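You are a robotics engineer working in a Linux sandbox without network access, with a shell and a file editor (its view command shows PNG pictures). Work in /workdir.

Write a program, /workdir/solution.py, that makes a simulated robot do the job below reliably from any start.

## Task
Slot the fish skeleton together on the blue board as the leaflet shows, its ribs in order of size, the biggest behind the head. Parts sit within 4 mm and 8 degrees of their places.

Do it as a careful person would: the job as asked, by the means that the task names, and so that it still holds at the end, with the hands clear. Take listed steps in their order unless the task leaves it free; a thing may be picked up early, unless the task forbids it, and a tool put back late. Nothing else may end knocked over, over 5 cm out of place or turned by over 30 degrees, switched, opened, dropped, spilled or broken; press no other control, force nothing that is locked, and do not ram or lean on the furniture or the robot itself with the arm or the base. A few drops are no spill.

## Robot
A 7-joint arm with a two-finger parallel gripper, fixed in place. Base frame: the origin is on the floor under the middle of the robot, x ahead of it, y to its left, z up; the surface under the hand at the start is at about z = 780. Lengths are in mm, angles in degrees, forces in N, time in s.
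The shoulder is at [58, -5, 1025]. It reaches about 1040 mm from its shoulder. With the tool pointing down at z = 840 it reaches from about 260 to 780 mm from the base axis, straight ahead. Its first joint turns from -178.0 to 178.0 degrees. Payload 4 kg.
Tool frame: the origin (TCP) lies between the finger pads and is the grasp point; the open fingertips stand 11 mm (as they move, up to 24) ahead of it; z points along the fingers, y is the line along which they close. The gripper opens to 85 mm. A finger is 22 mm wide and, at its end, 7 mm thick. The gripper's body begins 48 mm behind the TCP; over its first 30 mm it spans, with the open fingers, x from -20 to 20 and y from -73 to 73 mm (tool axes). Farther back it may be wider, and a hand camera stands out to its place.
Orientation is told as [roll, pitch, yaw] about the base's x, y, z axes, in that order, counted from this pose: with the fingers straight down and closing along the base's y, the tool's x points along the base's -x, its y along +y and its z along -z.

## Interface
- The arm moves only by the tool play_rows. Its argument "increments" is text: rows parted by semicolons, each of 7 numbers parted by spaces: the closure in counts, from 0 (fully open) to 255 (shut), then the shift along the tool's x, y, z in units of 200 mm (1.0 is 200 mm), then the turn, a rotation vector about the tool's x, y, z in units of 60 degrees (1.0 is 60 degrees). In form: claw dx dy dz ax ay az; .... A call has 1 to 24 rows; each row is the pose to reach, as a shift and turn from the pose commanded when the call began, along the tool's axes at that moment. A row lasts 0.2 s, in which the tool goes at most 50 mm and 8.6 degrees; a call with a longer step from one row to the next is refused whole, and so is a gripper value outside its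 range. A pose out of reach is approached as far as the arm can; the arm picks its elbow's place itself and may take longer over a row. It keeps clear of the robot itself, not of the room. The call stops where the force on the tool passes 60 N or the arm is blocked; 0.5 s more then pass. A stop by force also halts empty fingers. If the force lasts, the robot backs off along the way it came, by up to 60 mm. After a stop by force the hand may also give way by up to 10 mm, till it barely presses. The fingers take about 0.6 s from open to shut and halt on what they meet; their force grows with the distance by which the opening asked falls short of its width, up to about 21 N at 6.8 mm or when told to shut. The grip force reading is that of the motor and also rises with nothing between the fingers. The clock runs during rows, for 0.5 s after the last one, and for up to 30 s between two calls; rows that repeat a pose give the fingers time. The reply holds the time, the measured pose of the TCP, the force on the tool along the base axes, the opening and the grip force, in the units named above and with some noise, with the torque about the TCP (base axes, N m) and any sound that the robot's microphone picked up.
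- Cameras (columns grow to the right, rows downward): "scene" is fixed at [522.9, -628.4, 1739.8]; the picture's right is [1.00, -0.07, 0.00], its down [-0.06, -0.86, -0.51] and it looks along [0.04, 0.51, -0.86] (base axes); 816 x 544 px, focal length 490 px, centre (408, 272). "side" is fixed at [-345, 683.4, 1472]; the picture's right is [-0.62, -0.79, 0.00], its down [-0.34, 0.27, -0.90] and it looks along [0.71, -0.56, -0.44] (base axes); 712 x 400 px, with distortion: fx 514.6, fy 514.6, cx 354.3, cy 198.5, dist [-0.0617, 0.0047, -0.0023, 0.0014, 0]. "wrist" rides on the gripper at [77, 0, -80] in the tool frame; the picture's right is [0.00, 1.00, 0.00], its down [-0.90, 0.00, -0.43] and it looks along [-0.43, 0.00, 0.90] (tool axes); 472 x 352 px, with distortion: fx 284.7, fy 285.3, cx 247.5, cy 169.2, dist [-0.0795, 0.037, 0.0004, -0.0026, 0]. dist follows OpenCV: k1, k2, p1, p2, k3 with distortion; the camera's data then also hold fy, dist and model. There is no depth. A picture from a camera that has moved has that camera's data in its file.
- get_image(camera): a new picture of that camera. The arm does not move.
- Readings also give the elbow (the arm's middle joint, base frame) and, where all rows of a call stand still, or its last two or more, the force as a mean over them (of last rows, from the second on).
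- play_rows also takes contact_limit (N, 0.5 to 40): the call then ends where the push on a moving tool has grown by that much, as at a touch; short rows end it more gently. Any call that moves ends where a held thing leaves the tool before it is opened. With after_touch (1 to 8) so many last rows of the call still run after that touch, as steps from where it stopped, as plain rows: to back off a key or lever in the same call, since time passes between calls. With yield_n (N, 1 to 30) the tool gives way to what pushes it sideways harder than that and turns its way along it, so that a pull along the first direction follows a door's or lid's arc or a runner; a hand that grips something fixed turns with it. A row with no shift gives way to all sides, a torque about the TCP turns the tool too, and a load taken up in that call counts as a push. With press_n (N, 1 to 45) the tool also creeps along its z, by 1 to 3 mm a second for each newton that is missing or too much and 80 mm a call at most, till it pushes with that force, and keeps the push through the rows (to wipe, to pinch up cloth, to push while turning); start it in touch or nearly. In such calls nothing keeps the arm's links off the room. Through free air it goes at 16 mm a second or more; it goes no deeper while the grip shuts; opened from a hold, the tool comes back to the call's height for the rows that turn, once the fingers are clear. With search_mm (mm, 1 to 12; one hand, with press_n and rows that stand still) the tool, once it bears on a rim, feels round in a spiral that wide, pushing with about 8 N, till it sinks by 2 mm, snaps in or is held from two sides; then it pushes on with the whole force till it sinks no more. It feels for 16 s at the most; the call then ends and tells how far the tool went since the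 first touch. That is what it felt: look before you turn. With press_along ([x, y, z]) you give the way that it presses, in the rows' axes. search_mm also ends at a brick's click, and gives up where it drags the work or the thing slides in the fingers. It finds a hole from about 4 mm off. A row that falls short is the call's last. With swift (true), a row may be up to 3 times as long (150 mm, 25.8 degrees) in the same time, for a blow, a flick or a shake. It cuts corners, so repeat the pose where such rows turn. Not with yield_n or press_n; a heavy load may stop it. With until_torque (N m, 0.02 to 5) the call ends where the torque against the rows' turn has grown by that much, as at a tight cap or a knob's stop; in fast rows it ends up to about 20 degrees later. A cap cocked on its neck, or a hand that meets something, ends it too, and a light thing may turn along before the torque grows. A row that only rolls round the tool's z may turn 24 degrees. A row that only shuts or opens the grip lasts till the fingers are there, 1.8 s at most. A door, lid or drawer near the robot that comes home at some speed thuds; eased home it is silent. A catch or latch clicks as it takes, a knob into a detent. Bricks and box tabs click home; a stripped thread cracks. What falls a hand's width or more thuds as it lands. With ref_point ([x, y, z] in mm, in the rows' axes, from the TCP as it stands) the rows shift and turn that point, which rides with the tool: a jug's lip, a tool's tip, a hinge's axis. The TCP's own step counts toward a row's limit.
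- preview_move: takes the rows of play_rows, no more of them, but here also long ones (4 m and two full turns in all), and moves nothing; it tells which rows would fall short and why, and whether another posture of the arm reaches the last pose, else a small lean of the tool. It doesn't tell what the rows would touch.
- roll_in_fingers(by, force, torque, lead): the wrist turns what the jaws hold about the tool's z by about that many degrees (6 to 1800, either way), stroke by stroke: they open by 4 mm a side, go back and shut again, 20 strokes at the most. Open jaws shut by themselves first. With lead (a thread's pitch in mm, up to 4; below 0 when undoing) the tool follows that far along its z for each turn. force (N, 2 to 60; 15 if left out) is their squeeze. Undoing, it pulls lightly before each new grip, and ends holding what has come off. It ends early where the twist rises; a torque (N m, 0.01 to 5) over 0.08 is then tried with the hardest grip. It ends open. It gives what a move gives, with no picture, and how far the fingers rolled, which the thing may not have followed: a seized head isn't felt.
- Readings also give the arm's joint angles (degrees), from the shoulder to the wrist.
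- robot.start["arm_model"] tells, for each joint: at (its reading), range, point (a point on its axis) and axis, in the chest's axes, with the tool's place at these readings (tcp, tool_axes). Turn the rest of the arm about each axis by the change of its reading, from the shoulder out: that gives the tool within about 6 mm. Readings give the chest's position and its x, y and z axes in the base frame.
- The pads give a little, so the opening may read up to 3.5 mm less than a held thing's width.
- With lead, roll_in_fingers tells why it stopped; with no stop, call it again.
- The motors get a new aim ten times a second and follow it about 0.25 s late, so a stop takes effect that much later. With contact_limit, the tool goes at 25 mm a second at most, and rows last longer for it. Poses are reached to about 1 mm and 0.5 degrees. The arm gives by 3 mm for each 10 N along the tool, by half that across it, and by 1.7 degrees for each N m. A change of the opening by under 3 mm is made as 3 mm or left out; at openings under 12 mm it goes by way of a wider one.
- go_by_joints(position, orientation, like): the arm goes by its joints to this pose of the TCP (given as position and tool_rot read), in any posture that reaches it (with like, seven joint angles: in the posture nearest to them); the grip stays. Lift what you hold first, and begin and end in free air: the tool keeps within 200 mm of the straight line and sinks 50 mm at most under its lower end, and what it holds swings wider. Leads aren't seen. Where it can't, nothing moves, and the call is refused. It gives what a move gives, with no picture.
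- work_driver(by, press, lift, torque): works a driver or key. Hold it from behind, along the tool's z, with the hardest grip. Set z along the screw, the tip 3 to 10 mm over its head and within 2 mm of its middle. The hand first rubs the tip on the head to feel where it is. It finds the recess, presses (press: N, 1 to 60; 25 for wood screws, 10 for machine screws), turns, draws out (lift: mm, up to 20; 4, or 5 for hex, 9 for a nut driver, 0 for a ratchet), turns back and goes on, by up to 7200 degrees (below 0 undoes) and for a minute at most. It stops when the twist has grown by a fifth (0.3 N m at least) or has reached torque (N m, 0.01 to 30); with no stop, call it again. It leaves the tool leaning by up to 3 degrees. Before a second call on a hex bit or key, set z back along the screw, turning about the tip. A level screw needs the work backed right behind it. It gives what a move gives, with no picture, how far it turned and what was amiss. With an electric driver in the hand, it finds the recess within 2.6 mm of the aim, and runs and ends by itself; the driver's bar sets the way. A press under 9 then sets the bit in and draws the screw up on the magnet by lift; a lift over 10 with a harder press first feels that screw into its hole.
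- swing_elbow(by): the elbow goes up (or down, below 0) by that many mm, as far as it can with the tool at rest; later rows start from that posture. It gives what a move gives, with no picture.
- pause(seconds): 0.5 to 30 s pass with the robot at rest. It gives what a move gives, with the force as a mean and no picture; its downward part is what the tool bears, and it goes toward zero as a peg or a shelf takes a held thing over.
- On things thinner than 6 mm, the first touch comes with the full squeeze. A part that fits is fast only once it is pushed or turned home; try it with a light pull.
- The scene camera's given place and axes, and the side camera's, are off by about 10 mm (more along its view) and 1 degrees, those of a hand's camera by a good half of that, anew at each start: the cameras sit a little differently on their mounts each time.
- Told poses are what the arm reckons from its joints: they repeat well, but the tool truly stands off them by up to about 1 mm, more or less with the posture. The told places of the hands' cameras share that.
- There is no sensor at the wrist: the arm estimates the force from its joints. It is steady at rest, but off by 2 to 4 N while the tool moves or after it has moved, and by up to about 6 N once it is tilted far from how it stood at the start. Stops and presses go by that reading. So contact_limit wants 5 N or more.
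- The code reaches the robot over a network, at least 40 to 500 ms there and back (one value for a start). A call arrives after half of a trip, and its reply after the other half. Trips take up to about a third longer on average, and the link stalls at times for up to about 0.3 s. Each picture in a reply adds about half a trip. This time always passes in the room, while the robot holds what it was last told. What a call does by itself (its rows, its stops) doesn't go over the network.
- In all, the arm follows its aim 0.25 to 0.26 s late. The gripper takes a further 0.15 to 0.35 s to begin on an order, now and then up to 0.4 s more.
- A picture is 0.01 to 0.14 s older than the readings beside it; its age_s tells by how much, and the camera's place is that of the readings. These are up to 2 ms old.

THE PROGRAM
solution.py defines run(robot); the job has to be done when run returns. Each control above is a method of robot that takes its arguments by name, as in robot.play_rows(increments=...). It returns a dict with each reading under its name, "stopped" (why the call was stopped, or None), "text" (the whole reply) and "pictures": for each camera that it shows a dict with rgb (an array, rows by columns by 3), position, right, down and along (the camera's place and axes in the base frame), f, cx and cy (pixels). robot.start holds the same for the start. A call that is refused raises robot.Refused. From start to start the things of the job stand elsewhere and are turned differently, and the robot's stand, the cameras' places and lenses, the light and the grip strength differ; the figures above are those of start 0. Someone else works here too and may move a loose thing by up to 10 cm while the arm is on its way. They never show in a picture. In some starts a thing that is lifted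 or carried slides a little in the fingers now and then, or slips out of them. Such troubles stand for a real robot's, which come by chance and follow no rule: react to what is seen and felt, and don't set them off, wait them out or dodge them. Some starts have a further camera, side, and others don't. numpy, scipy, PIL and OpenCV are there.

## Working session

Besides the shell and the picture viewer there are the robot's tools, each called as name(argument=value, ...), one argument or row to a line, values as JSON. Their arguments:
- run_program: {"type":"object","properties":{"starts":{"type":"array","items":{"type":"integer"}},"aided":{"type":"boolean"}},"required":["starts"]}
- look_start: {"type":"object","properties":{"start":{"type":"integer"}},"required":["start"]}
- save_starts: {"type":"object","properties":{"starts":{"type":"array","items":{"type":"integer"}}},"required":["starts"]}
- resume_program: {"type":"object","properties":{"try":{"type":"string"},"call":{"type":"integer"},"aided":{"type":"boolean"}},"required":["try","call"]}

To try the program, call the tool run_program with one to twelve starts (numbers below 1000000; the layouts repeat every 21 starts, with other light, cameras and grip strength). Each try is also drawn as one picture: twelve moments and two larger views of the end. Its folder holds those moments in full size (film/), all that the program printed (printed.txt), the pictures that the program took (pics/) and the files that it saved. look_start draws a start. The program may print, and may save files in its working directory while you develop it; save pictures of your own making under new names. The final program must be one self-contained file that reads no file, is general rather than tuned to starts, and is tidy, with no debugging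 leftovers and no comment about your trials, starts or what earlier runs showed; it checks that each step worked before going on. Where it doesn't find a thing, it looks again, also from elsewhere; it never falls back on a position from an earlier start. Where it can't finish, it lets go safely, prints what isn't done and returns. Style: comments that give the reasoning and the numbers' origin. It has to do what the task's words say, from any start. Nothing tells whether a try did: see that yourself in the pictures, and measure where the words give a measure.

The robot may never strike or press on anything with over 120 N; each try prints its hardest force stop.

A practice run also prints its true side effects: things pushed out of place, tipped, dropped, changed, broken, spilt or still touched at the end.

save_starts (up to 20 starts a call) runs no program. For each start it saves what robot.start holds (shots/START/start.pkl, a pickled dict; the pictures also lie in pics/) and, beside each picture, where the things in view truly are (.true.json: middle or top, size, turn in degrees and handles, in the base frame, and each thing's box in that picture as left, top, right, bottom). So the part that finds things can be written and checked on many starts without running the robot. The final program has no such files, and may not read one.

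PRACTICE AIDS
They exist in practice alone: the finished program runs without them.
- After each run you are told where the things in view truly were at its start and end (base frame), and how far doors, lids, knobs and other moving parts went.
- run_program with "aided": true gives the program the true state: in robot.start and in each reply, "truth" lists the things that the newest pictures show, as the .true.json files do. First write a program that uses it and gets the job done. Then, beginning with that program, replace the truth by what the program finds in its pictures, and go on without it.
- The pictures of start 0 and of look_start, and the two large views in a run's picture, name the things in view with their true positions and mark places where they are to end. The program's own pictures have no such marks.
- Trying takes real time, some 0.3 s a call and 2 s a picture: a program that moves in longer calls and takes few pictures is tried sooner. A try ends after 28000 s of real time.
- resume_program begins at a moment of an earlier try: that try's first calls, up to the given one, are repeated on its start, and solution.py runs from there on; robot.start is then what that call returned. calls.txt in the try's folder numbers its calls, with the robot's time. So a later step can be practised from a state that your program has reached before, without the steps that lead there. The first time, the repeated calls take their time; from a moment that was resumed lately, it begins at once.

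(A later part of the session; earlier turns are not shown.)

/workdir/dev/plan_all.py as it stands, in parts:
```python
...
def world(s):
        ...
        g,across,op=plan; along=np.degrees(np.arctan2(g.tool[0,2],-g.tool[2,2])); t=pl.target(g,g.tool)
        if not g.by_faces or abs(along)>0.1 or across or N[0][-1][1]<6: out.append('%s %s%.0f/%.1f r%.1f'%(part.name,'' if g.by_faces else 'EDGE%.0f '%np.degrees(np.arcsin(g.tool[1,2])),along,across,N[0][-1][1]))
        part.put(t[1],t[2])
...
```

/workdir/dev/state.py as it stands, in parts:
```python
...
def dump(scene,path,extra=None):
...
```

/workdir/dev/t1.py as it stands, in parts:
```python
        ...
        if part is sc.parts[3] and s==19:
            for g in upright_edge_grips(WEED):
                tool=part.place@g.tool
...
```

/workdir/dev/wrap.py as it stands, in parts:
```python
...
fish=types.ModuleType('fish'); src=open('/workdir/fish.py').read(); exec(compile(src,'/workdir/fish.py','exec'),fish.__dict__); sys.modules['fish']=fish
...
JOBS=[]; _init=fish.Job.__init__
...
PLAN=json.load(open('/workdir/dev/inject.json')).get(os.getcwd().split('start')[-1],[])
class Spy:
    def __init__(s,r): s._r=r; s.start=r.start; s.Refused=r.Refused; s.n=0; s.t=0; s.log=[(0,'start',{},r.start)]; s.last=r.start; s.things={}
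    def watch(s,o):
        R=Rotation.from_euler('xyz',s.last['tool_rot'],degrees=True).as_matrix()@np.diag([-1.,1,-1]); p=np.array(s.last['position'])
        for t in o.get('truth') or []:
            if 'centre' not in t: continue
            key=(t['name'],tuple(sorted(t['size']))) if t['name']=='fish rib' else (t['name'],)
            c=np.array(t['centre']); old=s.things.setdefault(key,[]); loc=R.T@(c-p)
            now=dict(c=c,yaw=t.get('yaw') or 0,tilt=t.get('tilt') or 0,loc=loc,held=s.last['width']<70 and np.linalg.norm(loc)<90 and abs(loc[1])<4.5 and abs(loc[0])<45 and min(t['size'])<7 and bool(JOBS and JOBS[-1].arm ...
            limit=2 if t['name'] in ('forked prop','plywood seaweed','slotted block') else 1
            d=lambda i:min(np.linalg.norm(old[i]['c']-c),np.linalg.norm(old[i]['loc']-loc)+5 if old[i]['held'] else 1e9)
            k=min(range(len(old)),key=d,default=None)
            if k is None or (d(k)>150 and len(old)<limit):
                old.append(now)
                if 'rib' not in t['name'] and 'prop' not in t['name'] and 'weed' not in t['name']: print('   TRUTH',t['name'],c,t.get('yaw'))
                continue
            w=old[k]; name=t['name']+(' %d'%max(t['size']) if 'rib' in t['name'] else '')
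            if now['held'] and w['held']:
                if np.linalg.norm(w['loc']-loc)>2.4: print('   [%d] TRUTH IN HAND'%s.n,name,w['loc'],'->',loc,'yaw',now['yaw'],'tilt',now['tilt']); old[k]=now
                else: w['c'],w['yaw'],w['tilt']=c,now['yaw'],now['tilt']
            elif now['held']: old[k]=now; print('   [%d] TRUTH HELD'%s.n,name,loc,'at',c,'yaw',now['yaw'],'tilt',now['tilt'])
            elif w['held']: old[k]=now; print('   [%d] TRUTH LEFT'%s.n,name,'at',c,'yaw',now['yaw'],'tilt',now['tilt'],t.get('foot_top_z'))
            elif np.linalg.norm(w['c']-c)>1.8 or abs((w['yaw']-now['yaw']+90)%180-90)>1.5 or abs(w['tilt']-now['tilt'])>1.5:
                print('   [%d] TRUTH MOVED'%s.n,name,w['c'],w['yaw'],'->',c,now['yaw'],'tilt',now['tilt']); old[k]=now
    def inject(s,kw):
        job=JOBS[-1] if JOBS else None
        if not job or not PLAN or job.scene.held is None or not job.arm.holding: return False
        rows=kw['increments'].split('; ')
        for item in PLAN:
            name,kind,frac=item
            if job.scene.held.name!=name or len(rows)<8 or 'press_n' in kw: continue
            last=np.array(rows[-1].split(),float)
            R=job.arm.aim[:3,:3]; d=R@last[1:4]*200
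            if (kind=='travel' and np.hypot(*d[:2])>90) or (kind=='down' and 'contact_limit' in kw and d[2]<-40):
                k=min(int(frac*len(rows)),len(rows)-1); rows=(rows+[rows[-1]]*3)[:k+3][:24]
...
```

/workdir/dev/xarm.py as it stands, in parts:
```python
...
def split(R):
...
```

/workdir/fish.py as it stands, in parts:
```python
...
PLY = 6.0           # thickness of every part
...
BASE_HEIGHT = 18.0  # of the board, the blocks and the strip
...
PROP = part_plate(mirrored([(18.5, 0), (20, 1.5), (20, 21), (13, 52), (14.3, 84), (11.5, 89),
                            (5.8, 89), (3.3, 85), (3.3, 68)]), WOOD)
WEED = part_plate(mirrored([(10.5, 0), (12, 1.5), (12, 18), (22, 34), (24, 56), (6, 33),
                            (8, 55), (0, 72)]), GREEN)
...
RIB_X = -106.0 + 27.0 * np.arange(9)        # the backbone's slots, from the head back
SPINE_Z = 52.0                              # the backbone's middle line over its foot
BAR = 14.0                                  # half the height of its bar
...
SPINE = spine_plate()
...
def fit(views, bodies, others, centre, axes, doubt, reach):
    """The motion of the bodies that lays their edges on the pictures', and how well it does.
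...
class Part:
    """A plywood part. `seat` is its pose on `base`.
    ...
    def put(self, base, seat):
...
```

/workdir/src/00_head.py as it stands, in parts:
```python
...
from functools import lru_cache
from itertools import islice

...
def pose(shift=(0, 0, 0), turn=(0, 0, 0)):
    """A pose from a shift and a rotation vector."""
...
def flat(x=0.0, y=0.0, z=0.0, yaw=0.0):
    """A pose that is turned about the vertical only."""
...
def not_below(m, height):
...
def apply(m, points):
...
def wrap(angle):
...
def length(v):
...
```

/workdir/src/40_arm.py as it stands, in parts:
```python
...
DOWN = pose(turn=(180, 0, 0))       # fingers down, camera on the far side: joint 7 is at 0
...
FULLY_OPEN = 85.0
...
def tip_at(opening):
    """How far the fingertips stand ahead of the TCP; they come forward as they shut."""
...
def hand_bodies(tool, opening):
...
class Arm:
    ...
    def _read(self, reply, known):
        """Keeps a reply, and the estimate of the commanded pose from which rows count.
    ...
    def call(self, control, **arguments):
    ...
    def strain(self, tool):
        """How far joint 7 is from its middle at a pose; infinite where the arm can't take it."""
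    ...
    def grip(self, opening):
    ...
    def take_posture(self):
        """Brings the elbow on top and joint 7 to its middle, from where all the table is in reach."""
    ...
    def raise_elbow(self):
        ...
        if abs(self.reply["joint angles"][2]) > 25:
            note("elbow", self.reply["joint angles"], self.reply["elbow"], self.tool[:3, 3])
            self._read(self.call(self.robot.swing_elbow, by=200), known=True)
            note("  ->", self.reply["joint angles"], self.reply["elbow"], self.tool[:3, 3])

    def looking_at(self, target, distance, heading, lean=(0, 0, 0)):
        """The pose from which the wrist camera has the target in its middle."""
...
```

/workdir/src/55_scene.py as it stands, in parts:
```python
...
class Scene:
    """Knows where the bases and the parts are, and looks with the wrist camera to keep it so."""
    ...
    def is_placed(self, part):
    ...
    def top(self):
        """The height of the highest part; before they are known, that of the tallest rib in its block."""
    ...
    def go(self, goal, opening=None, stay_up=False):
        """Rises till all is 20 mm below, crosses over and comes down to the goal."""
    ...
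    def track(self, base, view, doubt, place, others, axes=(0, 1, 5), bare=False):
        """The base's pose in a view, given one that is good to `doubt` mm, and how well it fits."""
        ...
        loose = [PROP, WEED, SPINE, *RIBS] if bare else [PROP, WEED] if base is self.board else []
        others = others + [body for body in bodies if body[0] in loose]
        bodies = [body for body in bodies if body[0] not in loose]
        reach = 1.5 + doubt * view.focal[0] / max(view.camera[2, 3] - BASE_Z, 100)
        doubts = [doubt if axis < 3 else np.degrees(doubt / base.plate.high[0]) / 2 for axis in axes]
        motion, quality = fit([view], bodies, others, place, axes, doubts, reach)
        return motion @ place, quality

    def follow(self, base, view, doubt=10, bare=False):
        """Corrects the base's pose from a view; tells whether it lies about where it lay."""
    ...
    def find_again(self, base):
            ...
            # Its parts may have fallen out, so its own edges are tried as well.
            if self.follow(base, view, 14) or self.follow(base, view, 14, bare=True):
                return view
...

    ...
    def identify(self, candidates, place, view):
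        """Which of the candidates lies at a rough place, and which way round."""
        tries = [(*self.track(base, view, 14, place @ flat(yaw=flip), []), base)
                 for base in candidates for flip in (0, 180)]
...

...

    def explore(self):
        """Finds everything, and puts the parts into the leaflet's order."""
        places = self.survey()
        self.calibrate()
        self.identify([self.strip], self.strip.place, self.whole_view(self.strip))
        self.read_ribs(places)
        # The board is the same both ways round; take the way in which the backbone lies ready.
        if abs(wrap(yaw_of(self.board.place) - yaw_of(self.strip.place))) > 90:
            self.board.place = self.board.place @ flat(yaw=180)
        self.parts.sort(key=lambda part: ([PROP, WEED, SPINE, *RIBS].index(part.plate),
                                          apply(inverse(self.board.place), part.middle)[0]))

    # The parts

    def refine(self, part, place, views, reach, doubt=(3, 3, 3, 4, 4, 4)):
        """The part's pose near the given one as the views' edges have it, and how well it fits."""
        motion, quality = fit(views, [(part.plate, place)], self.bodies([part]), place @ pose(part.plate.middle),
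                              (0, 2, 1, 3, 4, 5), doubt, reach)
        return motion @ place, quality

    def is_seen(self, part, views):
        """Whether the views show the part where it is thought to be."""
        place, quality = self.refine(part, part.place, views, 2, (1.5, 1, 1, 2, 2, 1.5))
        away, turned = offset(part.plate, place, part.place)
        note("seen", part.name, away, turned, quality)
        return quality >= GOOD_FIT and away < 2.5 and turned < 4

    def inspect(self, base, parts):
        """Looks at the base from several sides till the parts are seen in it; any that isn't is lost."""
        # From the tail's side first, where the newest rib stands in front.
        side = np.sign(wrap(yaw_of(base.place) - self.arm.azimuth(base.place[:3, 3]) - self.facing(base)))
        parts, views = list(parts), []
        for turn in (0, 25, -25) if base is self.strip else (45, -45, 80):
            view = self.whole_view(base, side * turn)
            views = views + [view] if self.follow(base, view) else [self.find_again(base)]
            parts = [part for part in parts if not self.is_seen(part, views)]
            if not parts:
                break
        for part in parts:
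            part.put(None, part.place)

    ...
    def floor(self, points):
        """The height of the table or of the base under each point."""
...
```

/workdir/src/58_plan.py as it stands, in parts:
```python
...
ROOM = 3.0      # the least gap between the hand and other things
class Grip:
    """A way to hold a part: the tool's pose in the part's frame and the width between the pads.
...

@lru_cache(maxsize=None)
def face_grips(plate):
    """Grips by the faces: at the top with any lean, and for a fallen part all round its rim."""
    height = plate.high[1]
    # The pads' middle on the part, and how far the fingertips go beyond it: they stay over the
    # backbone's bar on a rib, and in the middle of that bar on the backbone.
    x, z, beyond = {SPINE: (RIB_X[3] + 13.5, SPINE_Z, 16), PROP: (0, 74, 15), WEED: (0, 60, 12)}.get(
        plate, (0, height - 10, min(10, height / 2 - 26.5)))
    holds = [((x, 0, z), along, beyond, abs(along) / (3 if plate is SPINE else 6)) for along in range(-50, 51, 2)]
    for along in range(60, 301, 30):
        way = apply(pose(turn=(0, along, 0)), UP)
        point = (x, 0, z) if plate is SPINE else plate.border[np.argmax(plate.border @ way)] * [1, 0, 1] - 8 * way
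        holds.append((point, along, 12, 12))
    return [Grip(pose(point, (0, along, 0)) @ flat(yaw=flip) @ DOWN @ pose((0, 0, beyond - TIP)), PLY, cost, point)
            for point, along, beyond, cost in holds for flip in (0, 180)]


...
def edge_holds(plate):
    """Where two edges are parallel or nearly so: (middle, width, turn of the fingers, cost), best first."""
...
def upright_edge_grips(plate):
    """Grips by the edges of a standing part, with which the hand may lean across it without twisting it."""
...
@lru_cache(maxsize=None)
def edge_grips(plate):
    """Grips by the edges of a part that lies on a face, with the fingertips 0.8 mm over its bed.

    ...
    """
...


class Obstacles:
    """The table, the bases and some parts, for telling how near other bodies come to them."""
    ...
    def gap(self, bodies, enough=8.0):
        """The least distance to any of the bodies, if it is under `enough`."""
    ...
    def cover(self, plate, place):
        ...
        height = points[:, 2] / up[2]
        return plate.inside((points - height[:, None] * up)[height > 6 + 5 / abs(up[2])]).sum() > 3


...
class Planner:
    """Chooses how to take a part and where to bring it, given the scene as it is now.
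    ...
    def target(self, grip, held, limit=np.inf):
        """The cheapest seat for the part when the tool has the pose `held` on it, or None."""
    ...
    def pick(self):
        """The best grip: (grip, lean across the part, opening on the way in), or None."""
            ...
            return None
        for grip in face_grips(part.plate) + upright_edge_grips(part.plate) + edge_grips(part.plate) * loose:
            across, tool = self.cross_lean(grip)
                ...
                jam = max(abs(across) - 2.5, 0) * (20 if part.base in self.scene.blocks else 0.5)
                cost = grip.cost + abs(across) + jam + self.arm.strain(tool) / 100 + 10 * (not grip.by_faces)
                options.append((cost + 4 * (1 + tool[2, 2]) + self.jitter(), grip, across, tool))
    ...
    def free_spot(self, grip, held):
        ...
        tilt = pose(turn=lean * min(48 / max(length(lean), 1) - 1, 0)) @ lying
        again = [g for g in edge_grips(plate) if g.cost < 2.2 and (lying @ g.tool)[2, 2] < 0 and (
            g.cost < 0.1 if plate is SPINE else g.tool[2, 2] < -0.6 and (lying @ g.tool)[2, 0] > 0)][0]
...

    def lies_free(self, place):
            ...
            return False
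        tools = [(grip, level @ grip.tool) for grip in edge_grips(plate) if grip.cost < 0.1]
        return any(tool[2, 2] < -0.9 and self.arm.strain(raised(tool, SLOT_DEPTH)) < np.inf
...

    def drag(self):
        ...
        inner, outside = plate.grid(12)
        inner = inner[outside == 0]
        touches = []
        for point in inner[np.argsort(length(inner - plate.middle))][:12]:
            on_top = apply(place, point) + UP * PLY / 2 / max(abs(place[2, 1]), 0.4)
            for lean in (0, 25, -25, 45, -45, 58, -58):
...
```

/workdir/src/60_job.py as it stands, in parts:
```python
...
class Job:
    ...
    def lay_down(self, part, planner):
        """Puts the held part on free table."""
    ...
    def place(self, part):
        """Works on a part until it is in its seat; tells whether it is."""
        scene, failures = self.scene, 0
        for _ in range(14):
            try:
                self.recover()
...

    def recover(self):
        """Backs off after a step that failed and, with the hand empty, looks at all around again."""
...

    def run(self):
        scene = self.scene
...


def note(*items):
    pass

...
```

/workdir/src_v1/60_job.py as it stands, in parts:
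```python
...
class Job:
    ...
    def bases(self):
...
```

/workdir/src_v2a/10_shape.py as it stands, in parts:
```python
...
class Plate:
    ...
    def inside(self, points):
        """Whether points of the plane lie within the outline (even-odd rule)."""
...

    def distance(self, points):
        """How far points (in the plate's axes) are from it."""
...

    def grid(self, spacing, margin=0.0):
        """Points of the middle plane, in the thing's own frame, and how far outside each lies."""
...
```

```bash
cd /workdir && python - <<'E'
def sub(f,a,b,n=1):
    s=open(f).read(); assert s.count(a)==1,(f,a,s.count(a)); open(f,'w').write(s.replace(a,b))
def between(f,a,b,new):
    s=open(f).read(); i=s.index(a); j=s.index(b,i) if b else len(s); open(f,'w').write(s[:i]+new+s[j:])
H='src/10_shape.py'
between(H,'    def distance(self, points):','    def grid(','''    def beside(self, points):
        """How far points of the plane lie outside the outline; below 0 within it."""
        a, step = self.outline, np.roll(self.outline, -1, 0) - self.outline
        off = points[:, None, :2] - a
        along = np.clip((off * step).sum(2) / (step ** 2).sum(1), 0, 1)
        return length(off - along[..., None] * step).min(1) * np.where(self.inside(points), -1, 1)

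    def distance(self, points):
        """How far points (in the plate's axes) are from it."""
        return np.hypot(np.maximum(self.beside(points), 0), np.maximum(np.abs(points[:, 2]) - self.thick / 2, 0))

''')
P='src/58_plan.py'
sub(P,'''        return plate.inside((points - height[:, None] * up)[height > 6 + 5 / abs(up[2])]).sum() > 3
''','''        under = (points - height[:, None] * up)[height > 6 + 5 / abs(up[2])]
        # 2 mm of doubt, or the backbone would seem to cover a rib that sits astride it.
        return (plate.beside(under[plate.inside(under)]) < -2).sum() > 3
''')
sub(P,'''    # The pads' middle on the part, and how far the fingertips go beyond it: they stay over the
    # backbone's bar on a rib, and in the middle of that bar on the backbone.
    x, z, beyond = {SPINE: (RIB_X[3] + 13.5, SPINE_Z, 16), PROP: (0, 74, 15), WEED: (0, 60, 12)}.get(
        plate, (0, height - 10, min(10, height / 2 - 26.5)))
''','''    # The pads' middle on the part, and how far the fingertips go beyond it. A deep grip outlasts
    # a slide, but on a rib they stay 2.5 mm over the backbone's bar, and the linkages over its neighbour.
    half = min(14, (height / 2 - BAR - 2.5) / 2)
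    x, z, beyond = {SPINE: (RIB_X[3] + 13.5, SPINE_Z, 16), PROP: (0, 74, 15), WEED: (0, 57, 15)}.get(
        plate, (0, height - half, half))
''')
between(P,'@lru_cache(maxsize=None)\ndef upright_edge_grips','@lru_cache(maxsize=None)\ndef edge_grips','''@lru_cache(maxsize=None)
def edge_grips(plate, loose):
    """Grips by the edges where the fingers have room to pass the part; they may lean across it without twisting it."""
    holds = [] if plate is SPINE else edge_holds(plate)[:3 if loose else 1]
    itself = Obstacles([Part("", plate, None, np.eye(4))])
    grips = []
    for point, width, _, cost in holds:
        for lean in range(-180, 180, 10) if loose else range(-30, 31):
            for beyond, yaw in product((12, 4), (90, -90)):
                tool = pose(point, (lean, 0, 0)) @ flat(yaw=yaw) @ DOWN @ pose((0, 0, beyond - tip_at(width)))
                if itself.gap(hand_bodies(tool, width + 10)[2:], ROOM) >= ROOM:
                    grips.append(Grip(tool, width, cost + min(abs(lean), 40) / 20 + (12 - beyond) / 2))
    return grips


''')
sub(P,'def edge_grips(plate):\n','def bed_grips(plate):\n')
sub(P,"face_grips(part.plate) + upright_edge_grips(part.plate) + edge_grips(part.plate) * loose","face_grips(part.plate) + edge_grips(part.plate, loose) + bed_grips(part.plate) * loose")
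sub(P,"again = [g for g in edge_grips(plate) if","again = [g for g in bed_grips(plate) if")
sub(P,"for grip in edge_grips(plate) if grip.cost < 0.1]","for grip in bed_grips(plate) if grip.cost < 0.1]")
sub(P,"cost = grip.cost + abs(across) + jam + self.arm.strain(tool) / 100 + 10 * (not grip.by_faces)","cost = grip.cost + abs(across) + jam + self.arm.strain(tool) / 100 + 10 * (not grip.by_faces) + 6 * grip.on_bed")
sub(P,'''        inner = inner[outside == 0]
        touches = []
''','''        # Pressed higher up than a base's edge, the part would push over what it leans on.
        points = apply(place, inner)
        low = points[:, 2] - self.scene.floor(points) < BASE_HEIGHT + PLY
        inner = inner[(outside == 0) & low & (abs(place[2, 1]) > 0.6)]
        touches = []
''')
sub(P,"PLY / 2 / max(abs(place[2, 1]), 0.4)","PLY / 2 / abs(place[2, 1])")
sub('src/00_head.py','from itertools import islice','from itertools import islice, product')
A='src/40_arm.py'
sub(A,'''> 25:
            note("elbow", self.reply["joint angles"], self.reply["elbow"], self.tool[:3, 3])
            self._read(self.call(self.robot.swing_elbow, by=200), known=True)
            note("  ->", self.reply["joint angles"], self.reply["elbow"], self.tool[:3, 3])
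''','''> 35:
            self._read(self.call(self.robot.swing_elbow, by=200), known=False)
''')
S='src/55_scene.py'
sub(S,'''        return motion @ place, quality

    def follow(''','''        if doubt > 10 and quality < 0.8:        # from so far off, the first fit may stop short
            return self.track(base, view, 3, motion @ place, others, axes, bare)
        return motion @ place, quality

    def follow(''')
sub(S,'''        others = others + [body for body in bodies if body[0] in loose]
        bodies = [body for body in bodies if body[0] not in loose]
''','''        hiding = others + [body for body in bodies if body[0] in loose]
        bodies = [body for body in bodies if body[0] not in loose]
''')
sub(S,"fit([view], bodies, others, place, axes, doubts, reach)","fit([view], bodies, hiding, place, axes, doubts, reach)")
sub(S,"self.track(base, view, 14, place @ flat(yaw=flip), [])","self.track(base, view, 22, place @ flat(yaw=flip), [])")
sub(S,"self.follow(base, view, 14) or self.follow(base, view, 14, bare=True)","self.follow(base, view, 20) or self.follow(base, view, 20, bare=True)")
J='src/60_job.py'
between(J,'    def run(self):','def note(','''    def explore(self):
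        """Finds everything; starts afresh where that fails, as when a thing is moved meanwhile."""
        for attempts_left in (2, 1, 0):
            try:
                self.scene = Scene(self.robot, self.arm)
                self.arm.take_posture()
                return self.scene.explore()
            except Trouble as trouble:
                note("TROUBLE", trouble)
                if not attempts_left:
                    raise

    def assemble(self):
        """Places the parts in the leaflet's order, then looks them over and sees to what is amiss."""
        scene = self.scene
        for _ in range(3):
            for part in scene.parts:
                # All that follows a prop or the backbone needs it.
                if not self.place(part) and part.plate in (PROP, SPINE):
                    break
            self.recover()
            placed = list(filter(scene.is_placed, scene.parts))
            scene.inspect(scene.board, placed)
            if all(map(scene.is_placed, scene.parts)):
                break

    def withdraw(self):
        """Lays down what may still be held and takes the open hand clear."""
        scene = self.scene
        if scene.held is not None:
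            self.lay_down(scene.held, Planner(scene, scene.held, False))
        scene.go(not_below(self.arm.aim, scene.top() + 100), stay_up=True)
        self.arm.grip(FULLY_OPEN)

    def run(self):
        for step in ([self.explore, self.assemble], [self.withdraw]):
            try:
                for each in step:
                    each()
            except Trouble as trouble:
                print("Stopped: %s." % trouble)
        missing = [part.name for part in self.scene.parts if not self.scene.is_placed(part)]
        note("NOT DONE", missing)
        print("Not in place: %s." % ", ".join(missing) if missing else "The skeleton is complete.")


''')
sub(J,'''        scene, failures = self.scene, 0
''','''        scene, failures = self.scene, 0
        note("PART", part.name)
''')
W='dev/wrap.py'
sub(W,"class Spy:","""import state
_pinit=fish.Planner.__init__
def _planner(self,scene,part,due,random=None):
    if part.base is scene.table or scene.held: state.dump(scene,'state_%d.pkl'%fish.SPY.n,scene.parts.index(part))
    _pinit(self,scene,part,due,random)
fish.Planner.__init__=_planner
class Spy:""")
sub(W,"""        if not job or not PLAN or""","""        for item in list(PLAN):
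            if item[0]=='move' and job and s.n>=item[1] and kw['increments'].count(';')>=8 and 'contact_limit' not in kw and 'press_n' not in kw:
                b=job.scene.bases[item[2]]; b.place=fish.flat(item[3],item[4])@b.place@fish.flat(yaw=item[5]); PLAN.remove(item); print('   [%d] INJECTED'%(s.n+1),item)
        if not job or not PLAN or""")
sub(W,"            name,kind,frac=item","            name,kind,frac=item[:3]")
sub(W,"np.linalg.norm(loc)<90 and abs(loc[1])<4.5 and abs(loc[0])<45","np.linalg.norm(loc)<100 and abs(loc[1])<4.5 and abs(loc[0])<55 and is_held(t)")
sub(W,"class Spy:","""def is_held(t):
    h=JOBS[-1].scene.held if JOBS else None
    return h is not None and h.name.split()[0] in t['name'] and ('rib' not in t['name'] or max(t['size'])==h.plate.high[1])
class Spy:""")
sub(W,"or abs((w['yaw']-now['yaw']+90)%180-90)>1.5 or","or (now['tilt']<60 and abs((w['yaw']-now['yaw']+90)%180-90)>1.5) or")
E
./build.sh; cd dev; python t2.py 017_start12_325 017_start19_67 017_start19_93 017_start19_338 017_start19_364 | grep -v "^[0-9.]* \["; sed -i 's/upright_edge_grips(WEED)/[]/' t1.py; python - <<'E'
from plan_all import *
for s in (9,11,19,20,12):
    sc=world(s); out=[]; t0=time.time()
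    for part in sc.parts:
        pl=Planner(sc,part,True); N=[]; fish.note=lambda *a:N.append(a)
        g,across,op=pl.pick(); along=np.degrees(np.arctan2(g.tool[0,2],-g.tool[2,2])); t=pl.target(g,g.tool)
        out.append('%s %s%.0f/%.1f r%.1f c%.1f'%(part.name,'' if g.by_faces else 'EDGE%.0f '%np.degrees(np.arcsin(g.tool[1,2])),along,across,N[0][-1][1],N[0][-1][0]))
        part.put(t[1],t[2])
    print(s,'%.1fs'%(time.time()-t0),' | '.join(out))
E
```

```text
017_start12_325 rib 9 [ 580.71 -211.61  888.85] [0.   0.63 0.77] [ 0.02  0.77 -0.63] cover False
grip rib 9 edges [-0.    0.5  -0.87] [ 0.   -0.87 -0.5 ] 0 (np.float64(15.334197771303183), 8.0, 'board')
pick True 2.0s
017_start19_67 prop [606.63 -15.57 801.  ] [ 0.7  -0.71 -0.  ] [0. 0. 1.] cover False
grip prop edges [ 0. -1. -0.] [ 0. -0.  1.] 0 (np.float64(81.47253513651926), np.float64(3.471840836801539), None)
pick True 1.3s
017_start19_93 prop [ 549.62 -325.03  783.  ] [-0.5  -0.87 -0.  ] [-0.  0.  1.] cover False
grip prop edges [ 0.   -0.74 -0.67] [ 0.    0.67 -0.74] 0 (np.float64(27.805776723068938), np.float64(3.410368631699589), 'board')
pick True 1.0s
017_start19_338 rib 5 [644.17 -38.   801.  ] [ 0.76  0.65 -0.  ] [-0.  0.  1.] cover False
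grip rib 5 edges [ 0.   -0.91 -0.42] [ 0.   -0.42  0.91] 0 (np.float64(83.05528824453745), np.float64(3.457888466625468), None)
pick True 1.0s
017_start19_364 rib 5 [ 549.71 -324.7   783.  ] [-0.51 -0.86 -0.  ] [0. 0. 1.] cover False
grip rib 5 edges [ 0.   -0.74 -0.67] [ 0.   -0.67  0.74] 0 (np.float64(29.45584041950279), np.float64(3.4000000000000683), 'board')
pick True 1.2s
9 13.7s prop 0/0.0 r8.0 c2.8 | prop 0/0.0 r8.0 c2.5 | seaweed 0/0.0 r8.0 c3.7 | seaweed 12/0.0 r5.8 c7.0 | backbone 0/0.0 r8.0 c3.6 | rib 140 0/0.0 r8.0 c6.1 | rib 131 12/0.0 r8.0 c7.7 | rib 122 0/0.0 r8.0 c4.5 | rib 113 0/0.0 r8.0 c3.8 | rib 104 28/-2.0 r8.0 c12.5 | rib 95 0/0.0 r8.0 c5.3 | rib 86 0/0.0 r8.0 c5.2 | rib 77 0/0.0 r8.0 c4.5 | rib 68 0/0.0 r8.0 c6.4
11 12.3s prop 2/0.0 r8.0 c3.6 | prop 8/0.0 r8.0 c4.0 | seaweed 0/0.0 r8.0 c4.4 | seaweed EDGE10 0/0.0 r4.2 c18.2 | backbone 0/0.0 r8.0 c3.2 | rib 140 0/0.0 r8.0 c5.7 | rib 131 0/0.0 r8.0 c4.6 | rib 122 0/0.0 r8.0 c3.6 | rib 113 0/0.0 r8.0 c3.2 | rib 104 0/0.0 r8.0 c4.1 | rib 95 0/0.0 r8.0 c4.9 | rib 86 0/0.0 r8.0 c4.5 | rib 77 0/0.0 r8.0 c3.5 | rib 68 0/0.0 r8.0 c5.9
19 17.3s prop 0/0.0 r8.0 c3.1 | prop 8/0.0 r8.0 c4.0 | seaweed 0/0.0 r8.0 c4.2 | seaweed EDGE11 0/0.0 r8.0 c18.7 | backbone 0/0.0 r8.0 c3.2 | rib 140 0/0.0 r8.0 c5.9 | rib 131 0/0.0 r8.0 c4.6 | rib 122 0/0.0 r8.0 c3.6 | rib 113 0/0.0 r8.0 c3.4 | rib 104 0/0.0 r8.0 c4.1 | rib 95 0/0.0 r8.0 c5.1 | rib 86 0/0.0 r8.0 c4.7 | rib 77 0/0.0 r8.0 c3.5 | rib 68 0/0.0 r8.0 c6.1
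20 21.8s prop 0/0.0 r8.0 c2.4 | prop 0/0.0 r8.0 c2.3 | seaweed 0/0.0 r8.0 c4.0 | seaweed 8/0.0 r6.3 c5.4 | backbone 0/0.0 r8.0 c3.3 | rib 140 0/0.0 r8.0 c5.2 | rib 131 0/0.0 r8.0 c5.4 | rib 122 0/0.0 r8.0 c4.4 | rib 113 0/0.0 r8.0 c2.8 | rib 104 14/0.0 r8.0 c7.5 | rib 95 0/0.0 r8.0 c4.7 | rib 86 0/0.0 r8.0 c4.2 | rib 77 0/0.0 r8.0 c4.5 | rib 68 0/0.0 r8.0 c5.6
12 15.5s prop 0/0.0 r8.0 c3.1 | prop 6/0.0 r8.0 c3.4 | seaweed 0/0.0 r8.0 c3.7 | seaweed EDGE5 0/0.0 r8.0 c14.1 | backbone 0/0.0 r8.0 c3.4 | rib 140 0/0.0 r8.0 c6.2 | rib 131 0/0.0 r8.0 c4.4 | rib 122 0/0.0 r8.0 c3.5 | rib 113 0/0.0 r8.0 c4.0 | rib 104 0/0.0 r8.0 c4.1 | rib 95 0/0.0 r8.0 c5.6 | rib 86 0/0.0 r8.0 c5.5 | rib 77 0/0.0 r8.0 c3.5 | rib 68 0/0.0 r8.0 c6.7
```

```bash
cd /workdir; ls; wc -l src/*.py; cat build.sh; cat dev/inject.json; cat dev/wrap.py
```

```text
build.sh
dev
fish.py
fish_v1.py
mont.py
pics
runs
shots
solution.py
src
src_v1
src_v2a
start0
states
tab.py
tmp.png
    70 src/00_head.py
   120 src/10_shape.py
    69 src/20_kit.py
   208 src/30_view.py
   214 src/40_arm.py
   307 src/50_find.py
   335 src/55_scene.py
   343 src/58_plan.py
   286 src/60_job.py
  1952 total
#!/bin/bash
cd /workdir; cat src/*.py > fish.py
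{"11": [["rib 2","travel",0.5]],
 "19": [["prop","travel",0.6],["rib 5","travel",0.95]],
 "9": [["seaweed","travel",0.9],["rib 8","travel",0.15]],
 "0": [["backbone","travel",0.5]]}
import sys; sys.path.insert(0,'/workdir')
import numpy as np, time, pickle, types
from scipy.spatial.transform import Rotation
np.set_printoptions(precision=2,suppress=True,linewidth=200)
fish=types.ModuleType('fish'); src=open('/workdir/fish.py').read(); exec(compile(src,'/workdir/fish.py','exec'),fish.__dict__); sys.modules['fish']=fish
STD=('position','tool_rot','wrist_force','moment','width','gripper_force','joint','elbow','chest','time_s','truth')
import json,os
JOBS=[]; _init=fish.Job.__init__
def _keep(self,robot): _init(self,robot); JOBS.append(self)
fish.Job.__init__=_keep
PLAN=json.load(open('/workdir/dev/inject.json')).get(os.getcwd().split('start')[-1],[])
import state
_pinit=fish.Planner.__init__
def _planner(self,scene,part,due,random=None):
    if part.base is scene.table or scene.held: state.dump(scene,'state_%d.pkl'%fish.SPY.n,scene.parts.index(part))
    _pinit(self,scene,part,due,random)
fish.Planner.__init__=_planner
def is_held(t):
    h=JOBS[-1].scene.held if JOBS else None
    return h is not None and h.name.split()[0] in t['name'] and ('rib' not in t['name'] or max(t['size'])==h.plate.high[1])
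class Spy:
    def __init__(s,r): s._r=r; s.start=r.start; s.Refused=r.Refused; s.n=0; s.t=0; s.log=[(0,'start',{},r.start)]; s.last=r.start; s.things={}
    def watch(s,o):
        R=Rotation.from_euler('xyz',s.last['tool_rot'],degrees=True).as_matrix()@np.diag([-1.,1,-1]); p=np.array(s.last['position'])
        for t in o.get('truth') or []:
            if 'centre' not in t: continue
            key=(t['name'],tuple(sorted(t['size']))) if t['name']=='fish rib' else (t['name'],)
            c=np.array(t['centre']); old=s.things.setdefault(key,[]); loc=R.T@(c-p)
            now=dict(c=c,yaw=t.get('yaw') or 0,tilt=t.get('tilt') or 0,loc=loc,held=s.last['width']<70 and np.linalg.norm(loc)<100 and abs(loc[1])<4.5 and abs(loc[0])<55 and is_held(t) and min(t['size'])<7 and bool(JOBS and JOBS[-1].arm.holding))
            limit=2 if t['name'] in ('forked prop','plywood seaweed','slotted block') else 1
            d=lambda i:min(np.linalg.norm(old[i]['c']-c),np.linalg.norm(old[i]['loc']-loc)+5 if old[i]['held'] else 1e9)
            k=min(range(len(old)),key=d,default=None)
            if k is None or (d(k)>150 and len(old)<limit):
                old.append(now)
                if 'rib' not in t['name'] and 'prop' not in t['name'] and 'weed' not in t['name']: print('   TRUTH',t['name'],c,t.get('yaw'))
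                continue
            w=old[k]; name=t['name']+(' %d'%max(t['size']) if 'rib' in t['name'] else '')
            if now['held'] and w['held']:
                if np.linalg.norm(w['loc']-loc)>2.4: print('   [%d] TRUTH IN HAND'%s.n,name,w['loc'],'->',loc,'yaw',now['yaw'],'tilt',now['tilt']); old[k]=now
                else: w['c'],w['yaw'],w['tilt']=c,now['yaw'],now['tilt']
            elif now['held']: old[k]=now; print('   [%d] TRUTH HELD'%s.n,name,loc,'at',c,'yaw',now['yaw'],'tilt',now['tilt'])
            elif w['held']: old[k]=now; print('   [%d] TRUTH LEFT'%s.n,name,'at',c,'yaw',now['yaw'],'tilt',now['tilt'],t.get('foot_top_z'))
            elif np.linalg.norm(w['c']-c)>1.8 or (now['tilt']<60 and abs((w['yaw']-now['yaw']+90)%180-90)>1.5) or abs(w['tilt']-now['tilt'])>1.5:
                print('   [%d] TRUTH MOVED'%s.n,name,w['c'],w['yaw'],'->',c,now['yaw'],'tilt',now['tilt']); old[k]=now
    def inject(s,kw):
        job=JOBS[-1] if JOBS else None
        for item in list(PLAN):
            if item[0]=='move' and job and s.n>=item[1] and kw['increments'].count(';')>=8 and 'contact_limit' not in kw and 'press_n' not in kw:
                b=job.scene.bases[item[2]]; b.place=fish.flat(item[3],item[4])@b.place@fish.flat(yaw=item[5]); PLAN.remove(item); print('   [%d] INJECTED'%(s.n+1),item)
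        if not job or not PLAN or job.scene.held is None or not job.arm.holding: return False
        rows=kw['increments'].split('; ')
        for item in PLAN:
            name,kind,frac=item[:3]
            if job.scene.held.name!=name or len(rows)<8 or 'press_n' in kw: continue
            last=np.array(rows[-1].split(),float)
            R=job.arm.aim[:3,:3]; d=R@last[1:4]*200
            if (kind=='travel' and np.hypot(*d[:2])>90) or (kind=='down' and 'contact_limit' in kw and d[2]<-40):
                k=min(int(frac*len(rows)),len(rows)-1); rows=(rows+[rows[-1]]*3)[:k+3][:24]
                claw=job.arm.claw_for(job.arm.width+8)
                kw['increments']='; '.join(rows[:k]+['%d '%claw+r.split(' ',1)[1] for r in rows[k:]]); kw.pop('contact_limit',None)
                PLAN.remove(item); print('   [%d] INJECTED'%(s.n+1),item); return True
        return False
    def __getattr__(s,k):
        f=getattr(s._r,k)
        def g(**kw):
            hit=k=='play_rows' and s.inject(kw)
            o=f(**kw)
            if hit: o=dict(o,stopped='the held thing left the tool (injected)')
            s.n+=1; s.t=o.get('time_s',s.t)
            if 'position' in o: s.last=o
            s.log.append((s.n,k,kw,o))
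            s.watch(o)
            if k!='get_image':
                extra=[l[:200] for l in o.get('text','').split('\n') if l.strip() and not l.startswith(STD)]
                if extra and not (len(extra)==1 and extra[0].startswith('mean force')): print('   [%d] TEXT'%s.n,extra,flush=True)
            return o
        return g
def fmt(x):
    if isinstance(x,(float,np.floating)): return '%.2f'%x
    if isinstance(x,(tuple,list)): return '('+', '.join(fmt(v) for v in x)+')'
    return str(x)
def run(robot,main=None):
    global print
    out=open('notes.txt','w')
    import builtins
    print=lambda *a,**k: builtins.print(*a,file=out,flush=True)
    spy=Spy(robot); t0=time.time(); print('plan',PLAN,os.getcwd())
    fish.note=lambda *a: print('[%d %.0fs]'%(spy.n,spy.t),*[fmt(x) for x in a],flush=True)
    fish.SPY=spy
    try: (main or fish.run)(spy)
    except SystemExit: pass
    except Exception as e:
        import traceback; print(traceback.format_exc()); builtins.print('CRASH',repr(e))
    finally:
        pickle.dump(spy.log,open('log.pkl','wb')); print('real time %.0f s, cpu %.0f s'%(time.time()-t0,time.process_time()))
```

```bash
cd /workdir; cat src/00_head.py src/10_shape.py src/20_kit.py
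```

```text
"""Slots the plywood fish skeleton together on its blue board."""
from functools import lru_cache
from itertools import islice, product

import cv2
import numpy as np
from scipy.ndimage import gaussian_filter1d, label, map_coordinates
from scipy.optimize import least_squares, linear_sum_assignment
from scipy.spatial import cKDTree
from scipy.spatial.transform import Rotation


# ---------------------------------------------------------------- poses (4 x 4, mm, degrees)

UP = np.array([0.0, 0.0, 1.0])


def pose(shift=(0, 0, 0), turn=(0, 0, 0)):
    """A pose from a shift and a rotation vector."""
    m = np.eye(4)
    m[:3, :3] = cv2.Rodrigues(np.radians(np.asarray(turn, float)))[0]
    m[:3, 3] = shift
    return m


def flat(x=0.0, y=0.0, z=0.0, yaw=0.0):
    """A pose that is turned about the vertical only."""
    return pose((x, y, z), (0, 0, yaw))


def raised(m, height):
    return flat(z=height) @ m


def not_below(m, height):
    return raised(m, max(height - m[2, 3], 0))


def inverse(m):
    return np.linalg.inv(m)


def apply(m, points):
    return np.asarray(points, float) @ m[:3, :3].T + m[:3, 3]


def turn_of(m):
    return Rotation.from_matrix(m[:3, :3]).as_rotvec(degrees=True)


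def yaw_of(m):
    return np.degrees(np.arctan2(m[1, 0], m[0, 0]))


def wrap(angle):
    return (angle + 180.0) % 360.0 - 180.0


def length(v):
    return np.linalg.norm(v, axis=-1)


def angle_between(a, b):
    return np.degrees(np.arctan2(length(np.cross(a, b)), np.dot(a, b)))


def turned_about(point, turn):
    return pose(point, turn) @ pose(-np.asarray(point, float))


# ---------------------------------------------------------------- shapes

BLUE, YELLOW, ORANGE, WOOD, GREEN, TABLE, OTHER = range(7)


class Plate:
    """A flat thing: an outline and its slots in the x-y plane, `thick` along z.

    `frame` carries that plane into the thing's own frame, in which z is up.
    """

    def __init__(self, rings, thick, face, rim, frame):
        self.thick, self.face, self.rim, self.frame = thick, face, rim, frame
        turned = []
        for k, ring in enumerate(rings):
            ring = np.array(ring, float)
            # The material lies to the left of every edge.
            anticlockwise = cv2.contourArea(ring.astype(np.float32), True) > 0
            turned.append(ring if anticlockwise == (k == 0) else ring[::-1])
        self.outline = turned[0]
        self.a = np.vstack(turned)
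        self.b = np.vstack([np.roll(ring, -1, 0) for ring in turned])
        step = self.b - self.a
        self.out = np.c_[step[:, 1], -step[:, 0]] / length(step)[:, None]
        self.low = np.r_[self.outline.min(0), -thick / 2]
        self.high = np.r_[self.outline.max(0), thick / 2]
        self.edges = self._edges([len(ring) for ring in turned])
        self.middle = apply(frame, (self.low + self.high) / 2)
        # Points 4 mm apart on the outline of both faces, in the thing's own frame.
        ring = np.vstack([np.linspace(a, b, int(length(b - a) / 4) + 1, endpoint=False)
                          for a, b in zip(self.outline, np.roll(self.outline, -1, 0))])
        self.border = apply(frame, np.vstack([np.c_[ring, np.full(len(ring), side * thick / 2)]
                                              for side in (1, -1)]))

    def _edges(self, sizes):
        """Rows of (start, end, normal of one face, normal of the other) for every edge."""
        rows, first, half = [], 0, self.thick / 2
        for k, size in enumerate(sizes):
            for i in range(first, first + size):
                a, b, out = self.a[i], self.b[i], np.r_[self.out[i], 0]
                before = np.r_[self.out[first + (i - first - 1) % size], 0]
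                for side in (1, -1) if k == 0 else (1,):    # slots are blind
                    rows.append([[*a, side * half], [*b, side * half], [0, 0, side], out])
                if k == 0:
                    rows.append([[*a, -half], [*a, half], before, out])
            first += size
        return np.array(rows, float)

    def inside(self, points):
        """Whether points of the plane lie within the outline (even-odd rule)."""
        a, b = self.outline, np.roll(self.outline, -1, 0)
        x, y = points[:, :1], points[:, 1:2]
        rise = np.where(b[:, 1] == a[:, 1], 1e-9, b[:, 1] - a[:, 1])
        crossed = ((a[:, 1] > y) != (b[:, 1] > y)) & (
            x < a[:, 0] + (y - a[:, 1]) * (b[:, 0] - a[:, 0]) / rise)
        return crossed.sum(1) % 2 == 1

    def beside(self, points):
        """How far points of the plane lie outside the outline; below 0 within it."""
        a, step = self.outline, np.roll(self.outline, -1, 0) - self.outline
        off = points[:, None, :2] - a
        along = np.clip((off * step).sum(2) / (step ** 2).sum(1), 0, 1)
        return length(off - along[..., None] * step).min(1) * np.where(self.inside(points), -1, 1)

    def distance(self, points):
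        """How far points (in the plate's axes) are from it."""
        return np.hypot(np.maximum(self.beside(points), 0), np.maximum(np.abs(points[:, 2]) - self.thick / 2, 0))

    def grid(self, spacing, margin=0.0):
        """Points of the middle plane, in the thing's own frame, and how far outside each lies."""
        half = ((self.high - self.low)[:2] / 2 + margin) // spacing
        points = np.mgrid[-half[0]:half[0] + 1, -half[1]:half[1] + 1, :1].reshape(3, -1).T * spacing
        points += (self.low + self.high) / 2
        return apply(self.frame, points), self.distance(points)

    def hit(self, eye, rays):
        """How far along each ray (in the plate's axes) it is met, and whether on a face."""
        rays = np.where(np.abs(rays) < 1e-9, 1e-9, rays)
        t0, t1 = (self.low - eye) / rays, (self.high - eye) / rays
        enter, leave = np.minimum(t0, t1).max(1), np.maximum(t0, t1).min(1)
        depth, on_face = np.full(len(rays), np.inf), np.zeros(len(rays), bool)
        near = np.flatnonzero((enter <= leave) & (leave > 0))
        if len(near):
            d = rays[near]
            t = np.minimum(t0[near, 2], t1[near, 2])
            face = np.where(self.inside(eye[:2] + t[:, None] * d[:, :2]) & (t > 0), t, np.inf)
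            n = len(self.outline)
            a, step, out = self.a[:n], self.b[:n] - self.a[:n], self.out[:n]
            facing = d[:, :2] @ out.T
            t = ((a - eye[:2]) * out).sum(1) / np.minimum(facing, -1e-9)
            along = (((eye[:2] - a) * step).sum(1) + t * (d[:, :2] @ step.T)) / (step ** 2).sum(1)
            met = ((facing < 0) & (t > 0) & (along >= 0) & (along <= 1)
                   & (np.abs(eye[2] + t * d[:, 2:]) <= self.thick / 2))
            rim = np.where(met, t, np.inf).min(1)
            depth[near], on_face[near] = np.minimum(face, rim), face < rim
        return depth, on_face


def box(x, y, size_x, size_y):
    return [(x + i * size_x / 2, y + j * size_y / 2) for i, j in ((-1, -1), (1, -1), (1, 1), (-1, 1))]


def mirrored(half):
    """A symmetric outline from its right half, given from the bottom up."""
    return half + [(-x, y) for x, y in half[::-1] if x > 0]


def cast(bodies, eye, rays):
    """Depth, index of the body and colour that each ray meets first; bodies are (plate, pose)."""
    depth = np.full(len(rays), np.inf)
    which, colour = np.full(len(rays), -1), np.full(len(rays), TABLE)
    for k, (plate, place) in enumerate(bodies):
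        back = inverse(place @ plate.frame)
        t, on_face = plate.hit(apply(back, eye), rays @ back[:3, :3].T)
        nearer = t < depth
        depth[nearer], which[nearer] = t[nearer], k
        colour[nearer] = np.where(on_face[nearer], plate.face, plate.rim)
    return depth, which, colour


# ---------------------------------------------------------------- the kit
# All sizes were measured on the parts in close-up pictures. A base's frame lies in the middle
# of its top, x along it; a part's frame lies in the middle of its foot, x across its face.

PLY = 6.0           # thickness of every part
SLOT = 6.6          # width of every slot
BASE_HEIGHT = 18.0  # of the board, the blocks and the strip
SLOT_DEPTH = 13.0   # of the slots in them
TABLE_Z = 780.0     # from the robot's description
BASE_Z = TABLE_Z + BASE_HEIGHT


def base_plate(size, slots, colour):
    return Plate([box(0, 0, *size)] + slots, BASE_HEIGHT, colour, colour, flat(z=-BASE_HEIGHT / 2))


def part_plate(outline, colour):
    return Plate([outline], PLY, colour, WOOD, pose(turn=(90, 0, 0)))


def rib_plate(height, width):
    """An oval (a superellipse of power 2.4) with two flat feet, slotted up to its middle."""
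    angles = np.radians(np.arange(-75, 76, 15))
    side = zip(width / 2 * np.cos(angles) ** (2 / 2.4),
               height / 2 * (1 + np.sign(angles) * np.abs(np.sin(angles)) ** (2 / 2.4)))
    side = [(x, z) for x, z in side if x > 12 or z > height / 2]
    slot = [(SLOT / 2, height / 2), (SLOT / 2, 4), (SLOT / 2 + 2.5, 0), (10.8, 0)]
    return part_plate(mirrored(slot + side + [(0, height)]), ORANGE)


PROP = part_plate(mirrored([(18.5, 0), (20, 1.5), (20, 21), (13, 52), (14.3, 84), (11.5, 89),
                            (5.8, 89), (3.3, 85), (3.3, 68)]), WOOD)
WEED = part_plate(mirrored([(10.5, 0), (12, 1.5), (12, 18), (22, 34), (24, 56), (6, 33),
                            (8, 55), (0, 72)]), GREEN)
RIBS = [rib_plate(140 - 9 * k, 58 - 3 * k) for k in range(9)]
BOARD_SLOTS = np.array([(-158, 0, 0), (158, 0, 0), (-75, 52, 0), (75, -52, 0)], float)
BOARD = base_plate((370, 136), [box(x, y, SLOT, 41) for x, y, _ in BOARD_SLOTS[:2]]
                   + [box(x, y, 25, SLOT) for x, y, _ in BOARD_SLOTS[2:]], BLUE)
FORK_Z = 68.0                               # the bottom of a prop's fork over its foot
NOTCH_Z = 27.0                              # the top of a notch over the backbone's foot
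NOTCH_X = 158.0                             # the backbone's notches and the board's end slots
RIB_X = -106.0 + 27.0 * np.arange(9)        # the backbone's slots, from the head back
SPINE_Z = 52.0                              # the backbone's middle line over its foot
BAR = 14.0                                  # half the height of its bar


def spine_plate():
    half = SLOT / 2
    top = [(x + dx, z) for x in RIB_X[::-1] for dx, z in (
        (half + 1.5, 14), (half, 11.5), (half, 0), (-half, 0), (-half, 11.5), (-half - 1.5, 14))]
    head = [(-118, 14), (-120, 30), (-128, 54), (-150, 50), (-174, 38.5), (-190, 24.5),
            (-202.5, 5), (-184.5, -3), (-201.5, -12.5), (-190, -28), (-176, -39), (-163, -45.2),
            (-NOTCH_X - half, -42.5), (-NOTCH_X - half, -25), (-NOTCH_X + half, -25),
            (-NOTCH_X + half, -47.5), (-153.2, -50), (-140, -52), (-127.5, -52), (-120, -31),
            (-118, -14)]
    tail = [(124, -14), (153.2, -34.8), (NOTCH_X - half, -32.5), (NOTCH_X - half, -25),
            (NOTCH_X + half, -25), (NOTCH_X + half, -37.5), (162.8, -40), (182, -52), (194.6, -52),
            (176.5, 0), (194.6, 52), (182, 52), (124, 14)]
    return part_plate([(x, z + SPINE_Z) for x, z in top + head + tail], YELLOW)


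SPINE = spine_plate()
STRIP = base_plate((410, 50), [box(0, 0, 390, SLOT)], WOOD)


def block_plate(count):
    ribs = [box(38 * (k - (count - 1) / 2), -32, SLOT, 47.6) for k in range(count)]
    return base_plate((200, 170), ribs + [box(-45, 50, SLOT, 41), box(40, 50, 25, SLOT)], WOOD)
```

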